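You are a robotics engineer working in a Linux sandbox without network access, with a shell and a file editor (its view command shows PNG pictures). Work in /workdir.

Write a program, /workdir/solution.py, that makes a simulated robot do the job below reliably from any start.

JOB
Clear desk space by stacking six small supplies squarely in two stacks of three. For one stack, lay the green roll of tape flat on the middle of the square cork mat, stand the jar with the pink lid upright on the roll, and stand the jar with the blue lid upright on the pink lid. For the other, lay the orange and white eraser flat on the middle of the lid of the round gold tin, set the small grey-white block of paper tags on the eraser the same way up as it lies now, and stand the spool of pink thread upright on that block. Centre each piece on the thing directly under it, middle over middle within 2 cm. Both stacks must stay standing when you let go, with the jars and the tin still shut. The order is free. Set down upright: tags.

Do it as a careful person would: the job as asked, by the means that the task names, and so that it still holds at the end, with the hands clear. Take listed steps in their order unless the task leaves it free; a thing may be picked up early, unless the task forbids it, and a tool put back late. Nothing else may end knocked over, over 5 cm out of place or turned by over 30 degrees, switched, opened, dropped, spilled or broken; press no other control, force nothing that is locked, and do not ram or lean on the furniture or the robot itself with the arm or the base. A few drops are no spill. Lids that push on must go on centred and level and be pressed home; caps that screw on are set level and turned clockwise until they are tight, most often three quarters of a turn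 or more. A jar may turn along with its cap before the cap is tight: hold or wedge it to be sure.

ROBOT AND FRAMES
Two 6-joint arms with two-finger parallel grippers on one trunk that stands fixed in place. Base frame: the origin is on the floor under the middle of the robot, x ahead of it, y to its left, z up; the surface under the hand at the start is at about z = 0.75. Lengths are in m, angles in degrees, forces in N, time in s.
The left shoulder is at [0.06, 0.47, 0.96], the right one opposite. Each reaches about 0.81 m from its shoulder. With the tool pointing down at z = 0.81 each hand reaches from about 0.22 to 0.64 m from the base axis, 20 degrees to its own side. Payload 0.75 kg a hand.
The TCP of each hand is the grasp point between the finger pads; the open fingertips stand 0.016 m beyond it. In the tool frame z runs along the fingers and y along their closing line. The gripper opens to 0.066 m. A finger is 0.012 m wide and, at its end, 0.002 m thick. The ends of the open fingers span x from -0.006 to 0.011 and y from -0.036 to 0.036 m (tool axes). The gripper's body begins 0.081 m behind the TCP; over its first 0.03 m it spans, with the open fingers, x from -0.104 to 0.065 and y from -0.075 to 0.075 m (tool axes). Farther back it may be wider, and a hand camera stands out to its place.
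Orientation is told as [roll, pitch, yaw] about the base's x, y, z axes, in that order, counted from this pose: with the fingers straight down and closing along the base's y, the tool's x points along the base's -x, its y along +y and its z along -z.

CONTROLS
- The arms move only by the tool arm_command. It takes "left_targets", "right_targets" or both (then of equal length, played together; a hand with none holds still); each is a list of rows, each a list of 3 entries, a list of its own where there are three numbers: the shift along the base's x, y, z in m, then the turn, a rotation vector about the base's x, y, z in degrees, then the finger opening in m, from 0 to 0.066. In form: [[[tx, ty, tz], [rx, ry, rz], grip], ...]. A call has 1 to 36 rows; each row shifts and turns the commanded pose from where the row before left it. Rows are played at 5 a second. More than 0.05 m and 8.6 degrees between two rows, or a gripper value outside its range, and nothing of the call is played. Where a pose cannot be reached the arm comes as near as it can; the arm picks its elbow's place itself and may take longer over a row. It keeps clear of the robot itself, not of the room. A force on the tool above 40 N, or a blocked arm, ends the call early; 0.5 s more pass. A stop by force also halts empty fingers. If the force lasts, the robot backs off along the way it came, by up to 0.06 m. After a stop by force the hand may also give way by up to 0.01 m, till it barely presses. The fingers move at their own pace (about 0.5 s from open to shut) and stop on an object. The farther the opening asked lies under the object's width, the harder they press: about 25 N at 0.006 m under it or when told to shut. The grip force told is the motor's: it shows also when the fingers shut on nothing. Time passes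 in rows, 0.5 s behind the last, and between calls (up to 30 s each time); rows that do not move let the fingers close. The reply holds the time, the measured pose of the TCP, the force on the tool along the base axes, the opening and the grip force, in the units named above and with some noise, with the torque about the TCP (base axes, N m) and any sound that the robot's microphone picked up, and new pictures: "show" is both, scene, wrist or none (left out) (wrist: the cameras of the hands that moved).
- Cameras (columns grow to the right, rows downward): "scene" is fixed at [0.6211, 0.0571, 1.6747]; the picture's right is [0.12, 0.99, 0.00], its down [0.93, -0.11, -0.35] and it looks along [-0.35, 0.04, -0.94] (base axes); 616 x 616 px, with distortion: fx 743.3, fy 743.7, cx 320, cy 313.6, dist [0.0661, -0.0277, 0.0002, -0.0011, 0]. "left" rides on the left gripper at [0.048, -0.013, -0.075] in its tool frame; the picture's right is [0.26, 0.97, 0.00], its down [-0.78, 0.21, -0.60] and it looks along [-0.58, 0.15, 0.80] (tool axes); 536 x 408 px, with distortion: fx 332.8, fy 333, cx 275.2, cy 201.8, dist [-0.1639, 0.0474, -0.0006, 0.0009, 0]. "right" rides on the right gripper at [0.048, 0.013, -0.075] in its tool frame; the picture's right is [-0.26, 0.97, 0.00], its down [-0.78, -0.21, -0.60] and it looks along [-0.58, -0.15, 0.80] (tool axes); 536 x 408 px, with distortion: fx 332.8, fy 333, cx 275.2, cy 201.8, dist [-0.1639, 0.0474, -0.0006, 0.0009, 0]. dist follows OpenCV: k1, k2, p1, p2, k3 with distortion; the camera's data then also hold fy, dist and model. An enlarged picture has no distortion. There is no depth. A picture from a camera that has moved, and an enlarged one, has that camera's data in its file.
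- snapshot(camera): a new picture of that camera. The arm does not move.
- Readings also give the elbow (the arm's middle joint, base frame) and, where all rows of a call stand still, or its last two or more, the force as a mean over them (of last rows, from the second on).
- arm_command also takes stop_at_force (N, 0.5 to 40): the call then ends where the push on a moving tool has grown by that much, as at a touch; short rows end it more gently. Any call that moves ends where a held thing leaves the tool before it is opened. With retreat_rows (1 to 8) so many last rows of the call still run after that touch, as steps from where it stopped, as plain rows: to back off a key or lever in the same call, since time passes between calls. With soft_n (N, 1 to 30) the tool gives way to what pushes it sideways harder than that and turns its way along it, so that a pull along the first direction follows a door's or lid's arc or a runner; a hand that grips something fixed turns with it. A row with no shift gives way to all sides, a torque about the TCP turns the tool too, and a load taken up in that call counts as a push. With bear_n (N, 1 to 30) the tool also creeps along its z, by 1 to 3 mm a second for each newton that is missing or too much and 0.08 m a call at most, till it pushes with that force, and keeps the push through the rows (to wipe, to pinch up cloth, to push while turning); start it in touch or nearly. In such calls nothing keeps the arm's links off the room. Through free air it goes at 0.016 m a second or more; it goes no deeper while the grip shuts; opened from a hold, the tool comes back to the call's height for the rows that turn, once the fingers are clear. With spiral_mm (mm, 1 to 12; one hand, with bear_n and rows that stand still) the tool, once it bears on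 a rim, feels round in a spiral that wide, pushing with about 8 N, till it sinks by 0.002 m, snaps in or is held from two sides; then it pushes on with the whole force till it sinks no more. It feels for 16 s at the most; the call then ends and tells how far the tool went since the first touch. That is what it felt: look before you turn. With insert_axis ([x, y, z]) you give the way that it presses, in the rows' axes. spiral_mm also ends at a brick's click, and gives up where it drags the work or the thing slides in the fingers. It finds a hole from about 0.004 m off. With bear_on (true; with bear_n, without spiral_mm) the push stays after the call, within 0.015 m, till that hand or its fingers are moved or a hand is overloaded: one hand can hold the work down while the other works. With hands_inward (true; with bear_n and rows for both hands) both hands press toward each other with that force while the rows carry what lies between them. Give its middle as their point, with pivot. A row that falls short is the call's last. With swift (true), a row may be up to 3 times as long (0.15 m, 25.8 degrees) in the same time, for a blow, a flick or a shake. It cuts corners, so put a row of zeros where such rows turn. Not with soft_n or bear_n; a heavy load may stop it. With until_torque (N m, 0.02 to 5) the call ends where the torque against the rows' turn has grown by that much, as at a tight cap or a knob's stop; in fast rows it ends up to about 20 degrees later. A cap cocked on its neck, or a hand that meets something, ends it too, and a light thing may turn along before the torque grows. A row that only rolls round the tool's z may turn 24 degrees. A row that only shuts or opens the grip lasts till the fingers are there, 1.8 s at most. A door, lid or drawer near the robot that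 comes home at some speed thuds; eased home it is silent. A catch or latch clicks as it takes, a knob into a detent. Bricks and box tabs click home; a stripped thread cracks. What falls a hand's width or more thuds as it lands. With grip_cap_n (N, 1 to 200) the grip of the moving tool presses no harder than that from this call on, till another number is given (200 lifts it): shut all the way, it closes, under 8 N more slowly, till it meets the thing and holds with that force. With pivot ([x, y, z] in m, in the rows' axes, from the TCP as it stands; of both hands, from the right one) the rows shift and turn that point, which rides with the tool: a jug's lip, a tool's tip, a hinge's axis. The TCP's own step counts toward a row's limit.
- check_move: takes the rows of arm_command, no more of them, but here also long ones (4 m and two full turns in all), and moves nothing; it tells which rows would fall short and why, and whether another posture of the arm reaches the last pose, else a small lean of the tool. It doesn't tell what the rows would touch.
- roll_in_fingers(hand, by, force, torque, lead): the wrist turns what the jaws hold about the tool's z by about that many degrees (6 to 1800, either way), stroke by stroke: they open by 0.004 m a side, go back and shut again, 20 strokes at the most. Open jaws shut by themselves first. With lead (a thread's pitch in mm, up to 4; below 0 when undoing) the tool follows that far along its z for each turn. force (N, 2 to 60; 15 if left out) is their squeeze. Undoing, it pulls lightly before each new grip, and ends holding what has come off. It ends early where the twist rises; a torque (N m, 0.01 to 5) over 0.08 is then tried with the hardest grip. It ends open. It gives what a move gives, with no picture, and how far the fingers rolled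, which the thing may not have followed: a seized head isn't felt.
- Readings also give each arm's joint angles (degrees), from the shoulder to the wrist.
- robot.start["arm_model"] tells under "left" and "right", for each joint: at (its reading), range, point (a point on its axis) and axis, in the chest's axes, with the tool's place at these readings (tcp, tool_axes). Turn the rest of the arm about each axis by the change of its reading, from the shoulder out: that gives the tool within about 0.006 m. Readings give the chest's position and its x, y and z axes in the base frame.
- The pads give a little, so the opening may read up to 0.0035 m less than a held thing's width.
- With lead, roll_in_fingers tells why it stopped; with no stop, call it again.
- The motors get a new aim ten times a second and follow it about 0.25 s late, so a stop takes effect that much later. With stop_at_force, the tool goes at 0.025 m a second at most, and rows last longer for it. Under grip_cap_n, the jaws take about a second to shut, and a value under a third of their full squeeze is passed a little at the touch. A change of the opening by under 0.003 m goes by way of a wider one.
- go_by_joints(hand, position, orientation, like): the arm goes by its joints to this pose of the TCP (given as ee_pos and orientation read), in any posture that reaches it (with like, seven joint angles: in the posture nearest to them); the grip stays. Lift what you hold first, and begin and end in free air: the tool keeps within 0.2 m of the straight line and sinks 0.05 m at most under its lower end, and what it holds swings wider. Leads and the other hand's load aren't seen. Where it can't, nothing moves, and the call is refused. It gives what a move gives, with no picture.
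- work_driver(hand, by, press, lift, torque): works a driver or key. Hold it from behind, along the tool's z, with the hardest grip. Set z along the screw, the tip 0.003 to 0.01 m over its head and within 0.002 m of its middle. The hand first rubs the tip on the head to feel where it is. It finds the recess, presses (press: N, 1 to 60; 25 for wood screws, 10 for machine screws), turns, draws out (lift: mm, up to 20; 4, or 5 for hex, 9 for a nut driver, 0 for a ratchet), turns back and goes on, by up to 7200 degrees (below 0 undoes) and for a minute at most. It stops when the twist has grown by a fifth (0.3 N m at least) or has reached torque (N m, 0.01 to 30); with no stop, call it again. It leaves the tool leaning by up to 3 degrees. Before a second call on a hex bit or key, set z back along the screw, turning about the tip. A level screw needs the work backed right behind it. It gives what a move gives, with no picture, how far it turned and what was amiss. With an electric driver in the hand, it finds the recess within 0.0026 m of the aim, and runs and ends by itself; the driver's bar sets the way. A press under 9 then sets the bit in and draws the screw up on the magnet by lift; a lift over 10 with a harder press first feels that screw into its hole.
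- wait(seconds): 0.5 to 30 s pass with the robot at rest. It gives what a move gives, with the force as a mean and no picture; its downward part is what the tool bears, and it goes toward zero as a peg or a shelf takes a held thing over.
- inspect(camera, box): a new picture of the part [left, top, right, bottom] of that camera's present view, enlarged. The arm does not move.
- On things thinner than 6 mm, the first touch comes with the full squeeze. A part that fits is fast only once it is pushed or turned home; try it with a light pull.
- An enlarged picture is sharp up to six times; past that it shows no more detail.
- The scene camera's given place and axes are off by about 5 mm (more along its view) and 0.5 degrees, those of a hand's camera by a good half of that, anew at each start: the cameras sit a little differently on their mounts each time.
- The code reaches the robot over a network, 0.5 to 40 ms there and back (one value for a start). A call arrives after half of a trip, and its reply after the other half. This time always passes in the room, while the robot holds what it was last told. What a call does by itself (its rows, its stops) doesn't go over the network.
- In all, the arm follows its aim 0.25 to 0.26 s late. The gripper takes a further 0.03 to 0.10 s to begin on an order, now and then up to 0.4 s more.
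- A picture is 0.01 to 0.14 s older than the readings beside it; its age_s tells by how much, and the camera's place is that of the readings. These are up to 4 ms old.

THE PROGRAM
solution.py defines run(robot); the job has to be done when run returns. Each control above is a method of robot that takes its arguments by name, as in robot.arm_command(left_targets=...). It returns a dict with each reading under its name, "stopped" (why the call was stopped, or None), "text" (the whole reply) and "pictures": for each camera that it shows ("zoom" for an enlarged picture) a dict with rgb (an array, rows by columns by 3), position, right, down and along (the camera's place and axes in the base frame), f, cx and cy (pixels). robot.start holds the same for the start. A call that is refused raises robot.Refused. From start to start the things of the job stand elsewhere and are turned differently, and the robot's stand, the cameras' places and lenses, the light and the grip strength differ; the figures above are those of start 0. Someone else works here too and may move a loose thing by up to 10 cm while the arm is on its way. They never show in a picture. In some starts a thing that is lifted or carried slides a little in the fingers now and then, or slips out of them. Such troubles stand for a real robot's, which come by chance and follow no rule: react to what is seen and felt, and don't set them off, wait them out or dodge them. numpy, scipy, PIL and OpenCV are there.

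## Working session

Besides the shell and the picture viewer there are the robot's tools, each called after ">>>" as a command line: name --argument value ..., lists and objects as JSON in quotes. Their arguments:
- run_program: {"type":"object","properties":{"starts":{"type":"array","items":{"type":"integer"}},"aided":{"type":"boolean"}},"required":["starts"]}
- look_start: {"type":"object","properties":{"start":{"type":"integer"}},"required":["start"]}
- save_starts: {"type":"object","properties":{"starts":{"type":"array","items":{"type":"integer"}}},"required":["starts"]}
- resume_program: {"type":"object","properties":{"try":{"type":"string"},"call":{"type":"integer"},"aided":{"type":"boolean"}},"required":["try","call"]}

Start 0 reads:
time_s: 0.0
left_ee_pos: [0.3333, 0.2523, 1.093]
left_orientation: [0.3, 0.5, -0.1]
left_contact_force: [-0.5, 0.3, -1.2]
left_ft_torque: [-0.02, -0.07, 0.01]
left_grip_width: 0.066
left_grip_force: 0.0
left_joint angles: [38.5, -1.2, 0.0, 85.2, 0.1, 96.7, 38.3]
left_elbow: [0.1019, 0.437, 1.2609]
right_ee_pos: [0.3413, -0.0925, 0.9771]
right_orientation: [-0.6, 0.4, 0.0]
right_contact_force: [-1.0, -1.6, -1.1]
right_ft_torque: [0.05, 0.03, 0.0]
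right_grip_width: 0.066
right_grip_force: 0.0
right_joint angles: [53.3, 23.8, 0.0, 72.7, 0.0, 84.3, 53.3]
right_elbow: [0.165, -0.3291, 1.2109]
chest position: [-0.0002, 0.0002, 0.9601]
chest axes: [[1.0, -0.0002, 0.0], [0.0002, 1.0, 0.0], [0.0, 0.0, 1.0]]
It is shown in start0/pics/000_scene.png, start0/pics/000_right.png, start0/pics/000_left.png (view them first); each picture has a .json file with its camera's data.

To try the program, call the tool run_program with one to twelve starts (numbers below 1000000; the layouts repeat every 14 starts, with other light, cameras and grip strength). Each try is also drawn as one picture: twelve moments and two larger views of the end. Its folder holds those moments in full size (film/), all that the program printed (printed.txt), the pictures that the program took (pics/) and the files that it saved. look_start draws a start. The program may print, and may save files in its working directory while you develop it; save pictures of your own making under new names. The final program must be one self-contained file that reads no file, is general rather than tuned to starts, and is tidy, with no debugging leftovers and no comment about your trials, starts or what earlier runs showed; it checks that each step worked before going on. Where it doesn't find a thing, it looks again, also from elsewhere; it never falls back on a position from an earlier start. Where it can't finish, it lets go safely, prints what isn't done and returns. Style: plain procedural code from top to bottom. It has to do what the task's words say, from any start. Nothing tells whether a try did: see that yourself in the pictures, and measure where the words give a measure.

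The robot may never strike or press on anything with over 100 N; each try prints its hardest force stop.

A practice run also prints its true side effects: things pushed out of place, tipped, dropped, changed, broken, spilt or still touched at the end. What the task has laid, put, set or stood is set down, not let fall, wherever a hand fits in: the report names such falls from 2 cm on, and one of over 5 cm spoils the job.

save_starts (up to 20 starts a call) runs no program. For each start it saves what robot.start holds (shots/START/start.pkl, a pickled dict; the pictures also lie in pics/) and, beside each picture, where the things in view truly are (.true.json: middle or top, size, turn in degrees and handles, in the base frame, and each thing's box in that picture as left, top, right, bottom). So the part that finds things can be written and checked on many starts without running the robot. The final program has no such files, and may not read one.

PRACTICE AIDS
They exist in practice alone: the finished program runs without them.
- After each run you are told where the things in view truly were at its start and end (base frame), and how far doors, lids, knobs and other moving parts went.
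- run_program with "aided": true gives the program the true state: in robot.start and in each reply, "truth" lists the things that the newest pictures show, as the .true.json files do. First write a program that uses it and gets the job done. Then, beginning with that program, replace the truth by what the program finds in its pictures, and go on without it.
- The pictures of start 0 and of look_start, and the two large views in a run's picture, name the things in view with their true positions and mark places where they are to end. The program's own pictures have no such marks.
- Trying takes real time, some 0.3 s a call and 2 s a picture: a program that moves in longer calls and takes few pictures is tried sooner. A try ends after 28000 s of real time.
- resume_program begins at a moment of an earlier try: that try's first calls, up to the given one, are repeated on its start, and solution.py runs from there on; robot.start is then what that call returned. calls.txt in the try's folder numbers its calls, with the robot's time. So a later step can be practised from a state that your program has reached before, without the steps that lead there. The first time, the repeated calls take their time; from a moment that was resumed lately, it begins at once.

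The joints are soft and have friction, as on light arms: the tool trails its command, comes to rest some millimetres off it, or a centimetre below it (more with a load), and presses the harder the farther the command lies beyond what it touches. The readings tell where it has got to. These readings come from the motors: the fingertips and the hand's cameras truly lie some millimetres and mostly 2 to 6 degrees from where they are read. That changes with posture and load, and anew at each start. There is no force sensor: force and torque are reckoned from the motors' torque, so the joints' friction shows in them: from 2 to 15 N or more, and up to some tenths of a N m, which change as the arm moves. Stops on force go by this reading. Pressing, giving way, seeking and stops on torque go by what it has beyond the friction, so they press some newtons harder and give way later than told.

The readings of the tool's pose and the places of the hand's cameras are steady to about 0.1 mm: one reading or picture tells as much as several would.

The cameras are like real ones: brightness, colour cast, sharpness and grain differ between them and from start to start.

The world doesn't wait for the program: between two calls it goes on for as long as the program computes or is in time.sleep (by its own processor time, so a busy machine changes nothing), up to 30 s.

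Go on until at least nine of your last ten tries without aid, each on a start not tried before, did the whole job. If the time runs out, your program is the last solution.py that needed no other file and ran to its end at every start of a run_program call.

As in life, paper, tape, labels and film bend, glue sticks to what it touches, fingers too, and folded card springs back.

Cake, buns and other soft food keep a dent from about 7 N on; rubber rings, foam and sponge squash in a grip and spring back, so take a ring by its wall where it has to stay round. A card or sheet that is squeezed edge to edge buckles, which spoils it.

```bash
cd /workdir; ls -laR . | head -50; cat start0/pics/*.json; nproc; free -g; python3 -c "import cv2, scipy, numpy, sys; print(cv2.__version__, scipy.__version__, numpy.__version__, sys.version)"; pip list 2>/dev/null
```

```text
.:
total 16
drwxr-xr-x  4 agent agent 4096 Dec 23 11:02 .
drwxr-xr-x 22 root  root  4096 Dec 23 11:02 ..
drwxr-xr-x  2 agent agent 4096 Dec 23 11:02 pics
drwxr-xr-x  3 agent agent 4096 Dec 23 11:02 start0

./pics:
total 8
drwxr-xr-x 2 agent agent 4096 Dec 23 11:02 .
drwxr-xr-x 4 agent agent 4096 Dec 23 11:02 ..

./start0:
total 12
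drwxr-xr-x 3 agent agent 4096 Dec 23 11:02 .
drwxr-xr-x 4 agent agent 4096 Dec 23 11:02 ..
drwxr-xr-x 2 agent agent 4096 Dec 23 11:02 pics

./start0/pics:
total 1148
drwxr-xr-x 2 agent agent   4096 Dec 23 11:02 .
drwxr-xr-x 3 agent agent   4096 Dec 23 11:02 ..
-rw-r--r-- 1 agent agent    272 Jan  1  1970 000_left.json
-rw-r--r-- 1 agent agent 350809 Jan  1  1970 000_left.png
-rw-r--r-- 1 agent agent    278 Jan  1  1970 000_right.json
-rw-r--r-- 1 agent agent 342741 Jan  1  1970 000_right.png
-rw-r--r-- 1 agent agent    276 Jan  1  1970 000_scene.json
-rw-r--r-- 1 agent agent 455892 Jan  1  1970 000_scene.png
{"position": [0.2868, 0.2397, 1.1685], "right": [-0.2551, 0.9669, 0.0062], "down": [0.78, 0.202, 0.5924], "along": [0.5715, 0.156, -0.8057], "f": 332.8, "cx": 275.2, "cy": 201.8, "fy": 333.0, "dist": [-0.1639, 0.0474, -0.0006, 0.0009, 0], "model": "radial", "age_s": 0.08}{"position": [0.2927, -0.0794, 1.0512], "right": [0.2549, 0.9669, -0.0119], "down": [0.7788, -0.198, 0.5951], "along": [0.5731, -0.161, -0.8035], "f": 332.8, "cx": 275.2, "cy": 201.8, "fy": 333.0, "dist": [-0.1639, 0.0474, -0.0006, 0.0009, 0], "model": "radial", "age_s": 0.077}{"position": [0.6211, 0.0571, 1.6747], "right": [0.1199, 0.9928, 0.0], "down": [0.9293, -0.1122, -0.3518], "along": [-0.3493, 0.0422, -0.9361], "f": 743.3, "cx": 320.0, "cy": 313.6, "fy": 743.7, "dist": [0.0661, -0.0277, 0.0002, -0.0011, 0], "model": "radial", "age_s": 0.096}2
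               total        used        free      shared  buff/cache   available
Mem:               3           0           3           0           0           3
Swap:              0           0           0
4.12.0 1.16.1 2.3.5 3.13.15 (main, Aug  5 2026, 12:25:43) [GCC 15.3.0]
```

View /workdir/start0/pics/000_scene.png

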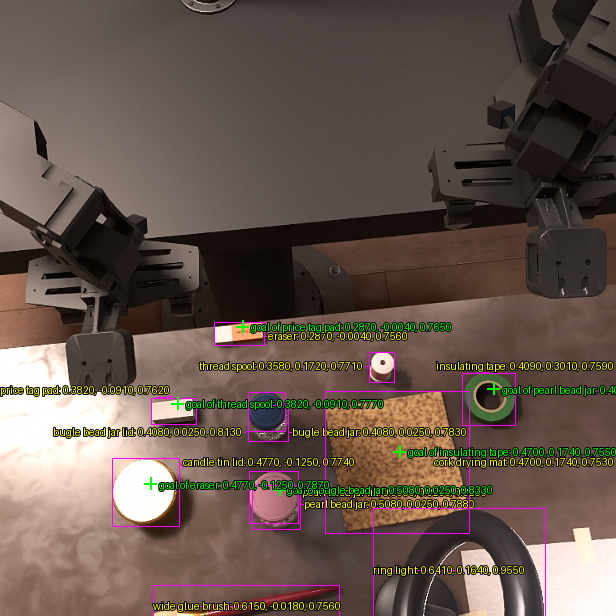

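View /workdir/start0/pics/000_right.png

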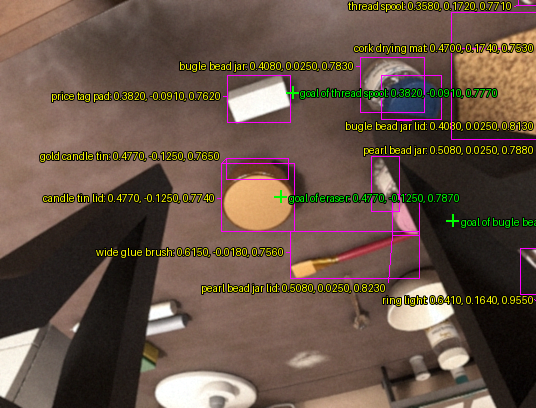

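View /workdir/start0/pics/000_left.png

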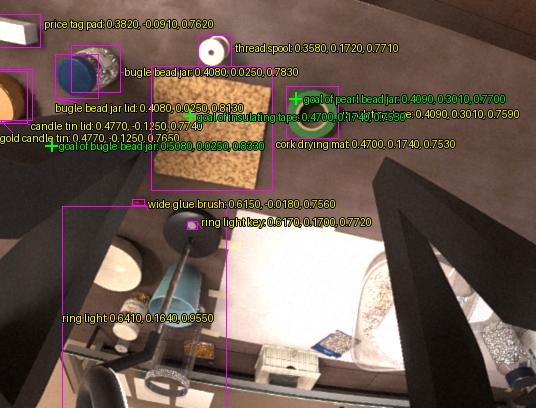

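>>> save_starts --starts '[0,1,2,3,4,5,6,7,8,9,10,11,12,13,14,15,16,17,18,19]'

```text
shots/0: start.pkl, pics/000_scene.true.json, pics/000_right.true.json, pics/000_left.true.json
shots/1: start.pkl, pics/000_scene.true.json, pics/000_right.true.json, pics/000_left.true.json
shots/2: start.pkl, pics/000_scene.true.json, pics/000_right.true.json, pics/000_left.true.json
shots/3: start.pkl, pics/000_scene.true.json, pics/000_right.true.json, pics/000_left.true.json
shots/4: start.pkl, pics/000_scene.true.json, pics/000_right.true.json, pics/000_left.true.json
shots/5: start.pkl, pics/000_scene.true.json, pics/000_right.true.json, pics/000_left.true.json
shots/6: start.pkl, pics/000_scene.true.json, pics/000_right.true.json, pics/000_left.true.json
shots/7: start.pkl, pics/000_scene.true.json, pics/000_right.true.json, pics/000_left.true.json
shots/8: start.pkl, pics/000_scene.true.json, pics/000_right.true.json, pics/000_left.true.json
shots/9: start.pkl, pics/000_scene.true.json, pics/000_right.true.json, pics/000_left.true.json
shots/10: start.pkl, pics/000_scene.true.json, pics/000_right.true.json, pics/000_left.true.json
shots/11: start.pkl, pics/000_scene.true.json, pics/000_right.true.json, pics/000_left.true.json
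shots/12: start.pkl, pics/000_scene.true.json, pics/000_right.true.json, pics/000_left.true.json
shots/13: start.pkl, pics/000_scene.true.json, pics/000_right.true.json, pics/000_left.true.json
shots/14: start.pkl, pics/000_scene.true.json, pics/000_right.true.json, pics/000_left.true.json
shots/15: start.pkl, pics/000_scene.true.json, pics/000_right.true.json, pics/000_left.true.json
shots/16: start.pkl, pics/000_scene.true.json, pics/000_right.true.json, pics/000_left.true.json
shots/17: start.pkl, pics/000_scene.true.json, pics/000_right.true.json, pics/000_left.true.json
shots/18: start.pkl, pics/000_scene.true.json, pics/000_right.true.json, pics/000_left.true.json
shots/19: start.pkl, pics/000_scene.true.json, pics/000_right.true.json, pics/000_left.true.json
```

```bash
cd /workdir; ls -R shots/0; cat shots/0/pics/000_scene.true.json; python3 -c "
import pickle
s=pickle.load(open('shots/0/start.pkl','rb'))
for k,v in s.items():
    if k=='pictures':
        for c,p in v.items():
            print(c,{a:(b if a!='rgb' else b.shape) for a,b in p.items()})
    else: print(k,repr(v))
"
```

```text
shots/0:
pics
start.pkl

shots/0/pics:
000_left.json
000_left.png
000_left.true.json
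000_right.json
000_right.png
000_right.true.json
000_scene.json
000_scene.png
000_scene.true.json
{"time_s": 0.0, "things": [{"name": "insulating tape", "centre": [0.409, 0.301, 0.759], "size": [0.062, 0.062, 0.019], "yaw": 84.0, "tilt": 0, "foot_top_z": [0.75, 0.769], "box": [462, 373, 515, 425]}, {"name": "cork drying mat", "top": [0.47, 0.174, 0.755], "size": [0.14, 0.14], "yaw": 3.0}, {"name": "pearl bead jar", "centre": [0.508, 0.025, 0.788], "size": [0.056, 0.056, 0.077], "yaw": -90.0, "tilt": 0, "foot_top_z": [0.75, 0.827], "box": [252, 485, 300, 529]}, {"name": "bugle bead jar", "centre": [0.408, 0.025, 0.783], "size": [0.048, 0.048, 0.067], "yaw": -90.0, "tilt": 0, "foot_top_z": [0.75, 0.817], "box": [248, 405, 288, 441]}, {"name": "pearl bead jar lid", "centre": [0.508, 0.025, 0.823], "size": [0.053, 0.053, 0.014], "yaw": -90.0, "tilt": 0, "foot_top_z": [0.816, 0.83], "box": [249, 471, 298, 523]}, {"name": "eraser", "centre": [0.287, -0.004, 0.756], "size": [0.062, 0.022, 0.012], "yaw": -90.0, "tilt": 0, "foot_top_z": [0.75, 0.762], "box": [214, 322, 264, 345]}, {"name": "candle tin lid", "centre": [0.477, -0.125, 0.774], "size": [0.076, 0.074, 0.02], "yaw": -90.0, "tilt": 0, "foot_top_z": [0.764, 0.784], "box": [112, 458, 179, 526]}, {"name": "price tag pad", "centre": [0.382, -0.091, 0.762], "size": [0.05, 0.022, 0.024], "yaw": -90.0, "tilt": 0, "foot_top_z": [0.75, 0.774], "box": [151, 398, 196, 424]}, {"name": "thread spool", "centre": [0.358, 0.172, 0.771], "size": [0.028, 0.028, 0.043], "yaw": 178.0, "tilt": 0, "foot_top_z": [0.75, 0.793], "box": [369, 352, 394, 382]}, {"name": "bugle bead jar lid", "centre": [0.408, 0.025, 0.813], "size": [0.043, 0.043, 0.014], "yaw": -90.0, "tilt": 0, "foot_top_z": [0.806, 0.82], "box": [248, 392, 285, 431]}, {"name": "gold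 candle tin", "centre": [0.477, -0.125, 0.765], "size": [0.07, 0.07, 0.031], "yaw": -90.0, "tilt": 0, "foot_top_z": [0.75, 0.781]}, {"name": "ring light", "centre": [0.641, 0.164, 0.955], "size": [0.109, 0.158, 0.411], "yaw": -90.0, "tilt": 0, "foot_top_z": [0.75, 1.161], "box": [373, 508, 545, 637]}, {"name": "wide glue brush", "centre": [0.615, -0.018, 0.756], "size": [0.212, 0.027, 0.012], "yaw": -86.0, "tilt": 0, "foot_top_z": [0.75, 0.762], "box": [153, 585, 339, 636]}, {"name": "cork drying mat", "centre": [0.47, 0.174, 0.753], "size": [0.15, 0.15, 0.006], "yaw": 3.0, "tilt": 0, "foot_top_z": [0.75, 0.756], "box": [325, 391, 469, 533]}, {"name": "ring light key", "centre": [0.617, 0.17, 0.772], "handles": [[0.617, 0.17, 0.774]], "moves": "slides", "axis": [0.0, 0.0, -1.0], "now": -0.0, "shut_open": [0.0, 0.002]}]}stopped None
text 'time_s: 0.0\nleft_ee_pos: [0.3333, 0.2523, 1.093]\nleft_orientation: [0.3, 0.5, -0.1]\nleft_contact_force: [-0.5, 0.3, -1.2]\nleft_ft_torque: [-0.02, -0.07, 0.01]\nleft_grip_width: 0.066\nleft_grip_force: 0.0\nleft_joint angles: [38.5, -1.2, 0.0, 85.2, 0.1, 96.7, 38.3]\nleft_elbow: [0.1019, 0.437, 1.2609]\nright_ee_pos: [0.3413, -0.0925, 0.9771]\nright_orientation: [-0.6, 0.4, 0.0]\nright_contact_force: [-1.0, -1.6, -1.1]\nright_ft_torque: [0.05, 0.03, 0.0]\nright_grip_width: 0.066\nright_grip_force: 0.0\nright_joint angles: [53.3, 23.8, 0.0, 72.7, 0.0, 84.3, 53.3]\nright_elbow: [0.165, -0.3291, 1.2109]\nchest position: [-0.0002, 0.0002, 0.9601]\nchest axes: [[1.0, -0.0002, 0.0], [0.0002, 1.0, 0.0], [0.0, 0.0, 1.0]]'
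time_s 0.0
left_ee_pos [0.3333, 0.2523, 1.093]
left_orientation [0.3, 0.5, -0.1]
left_contact_force [-0.5, 0.3, -1.2]
left_ft_torque [-0.02, -0.07, 0.01]
left_grip_width 0.066
left_grip_force 0.0
left_joint angles [38.5, -1.2, 0.0, 85.2, 0.1, 96.7, 38.3]
left_elbow [0.1019, 0.437, 1.2609]
right_ee_pos [0.3413, -0.0925, 0.9771]
right_orientation [-0.6, 0.4, 0.0]
right_contact_force [-1.0, -1.6, -1.1]
right_ft_torque [0.05, 0.03, 0.0]
right_grip_width 0.066
right_grip_force 0.0
right_joint angles [53.3, 23.8, 0.0, 72.7, 0.0, 84.3, 53.3]
right_elbow [0.165, -0.3291, 1.2109]
chest position [-0.0002, 0.0002, 0.9601]
chest axes [[1.0, -0.0002, 0.0], [0.0002, 1.0, 0.0], [0.0, 0.0, 1.0]]
scene {'position': array([0.6211, 0.0571, 1.6747]), 'right': array([0.1199, 0.9928, 0.    ]), 'down': array([ 0.9293, -0.1122, -0.3518]), 'along': array([-0.3493,  0.0422, -0.9361]), 'f': 743.3, 'cx': 320.0, 'cy': 313.6, 'fy': 743.7, 'dist': array([ 0.0661, -0.0277,  0.0002, -0.0011,  0.    ]), 'model': 'radial', 'age_s': 0.096, 'rgb': (616, 616, 3)}
right {'position': array([ 0.2927, -0.0794,  1.0512]), 'right': array([ 0.2549,  0.9669, -0.0119]), 'down': array([ 0.7788, -0.198 ,  0.5951]), 'along': array([ 0.5731, -0.161 , -0.8035]), 'f': 332.8, 'cx': 275.2, 'cy': 201.8, 'fy': 333.0, 'dist': array([-0.1639,  0.0474, -0.0006,  0.0009,  0.    ]), 'model': 'radial', 'age_s': 0.077, 'rgb': (408, 536, 3)}
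left {'position': array([0.2868, 0.2397, 1.1685]), 'right': array([-0.2551,  0.9669,  0.0062]), 'down': array([0.78  , 0.202 , 0.5924]), 'along': array([ 0.5715,  0.156 , -0.8057]), 'f': 332.8, 'cx': 275.2, 'cy': 201.8, 'fy': 333.0, 'dist': array([-0.1639,  0.0474, -0.0006,  0.0009,  0.    ]), 'model': 'radial', 'age_s': 0.08, 'rgb': (408, 536, 3)}
arm_model {'left': {'at': [38.48, -1.22, 0.0, 85.16, 0.1, 96.69, 38.34], 'range': [[-175.0, 175.0], [-104.0, 70.0], [0.0, 0.0], [2.0, 178.0], [-175.0, 175.0], [-105.0, 126.0], [-175.0, 175.0]], 'point': [[0.06, 0.47, -0.048], [0.06, 0.47, 0.0], [0.06, 0.47, 0.0], [0.1016, 0.4369, 0.3012], [0.2573, 0.3132, 0.3223], [0.3351, 0.2513, 0.3329], [0.3341, 0.2519, 0.2281]], 'axis': [[0.0, 0.0, -1.0], [0.6223, 0.7828, 0.0], [0.0, 0.0, 0.0], [0.6223, 0.7828, 0.0], [-0.7784, 0.6188, -0.1055], [0.6224, 0.7827, -0.0017], [0.0098, -0.0055, 0.9999]], 'slides': [False, False, False, False, False, False, False], 'tcp': [0.3333, 0.2524, 0.1331], 'tool_axes': [[-1.0, 0.0018, 0.009], [0.0018, 1.0, 0.0055], [-0.009, 0.0055, -0.9999]]}, 'right': {'at': [53.33, 23.77, 0.0, 72.7, 0.01, 84.27, 53.28], 'range': [[-175.0, 175.0], [-104.0, 70.0], [0.0, 0.0], [2.0, 178.0], [-175.0, 175.0], [-105.0, 126.0], [-175.0, 175.0]], 'point': [[0.06, -0.47, -0.0481], [0.06, -0.47, 0.0], [0.06, -0.47, 0.0], [0.1648, -0.3293, 0.2505], [0.2834, -0.1699, 0.228], [0.3428, -0.0902, 0.2167], [0.3419, -0.0913, 0.112]], 'axis': [[0.0, 0.0, 1.0], [-0.8021, 0.5971, 0.0], [0.0, 0.0, 0.0], [-0.8021, 0.5971, 0.0], [0.5933, 0.797, -0.1127], [-0.8021, 0.5972, 0.0002], [-0.0079, -0.0102, -0.9999]], 'slides': [False, False, False, False, False, False, False], 'tcp': [0.3413, -0.0922, 0.017], 'tool_axes': [[-1.0, -0.0001, 0.0071], [-0.0001, 0.9999, -0.0102], [-0.0071, -0.0102, -0.9999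]]}}
```

```bash
cd /workdir; mkdir -p dev; cat > dev/mont.py <<'E'
import pickle,sys,numpy as np,cv2
def mont(ims,cols):
    h,w=ims[0].shape[:2]
    rows=(len(ims)+cols-1)//cols
    M=np.zeros((rows*h,cols*w,3),np.uint8)
    for i,im in enumerate(ims): M[i//cols*h:i//cols*h+h,i%cols*w:i%cols*w+w]=im
    return M
if __name__=='__main__':
    out=sys.argv[1]; cam=sys.argv[2]
    ims=[]
    for s in sys.argv[3:]:
        im=pickle.load(open(f'shots/{s}/start.pkl','rb'))['pictures'][cam]['rgb'][:,:,::-1].copy()
        cv2.putText(im,s,(5,25),0,0.9,(0,255,255),2); ims.append(im)
    cv2.imwrite(out,mont(ims,3))
E
python3 dev/mont.py dev/a.png scene 0 1 2 3 4 5;python3 dev/mont.py dev/b.png scene 6 7 8 9 10 11; python3 dev/mont.py dev/c.png scene 12 13 14 15 16 17
```

```text
(no output)
```

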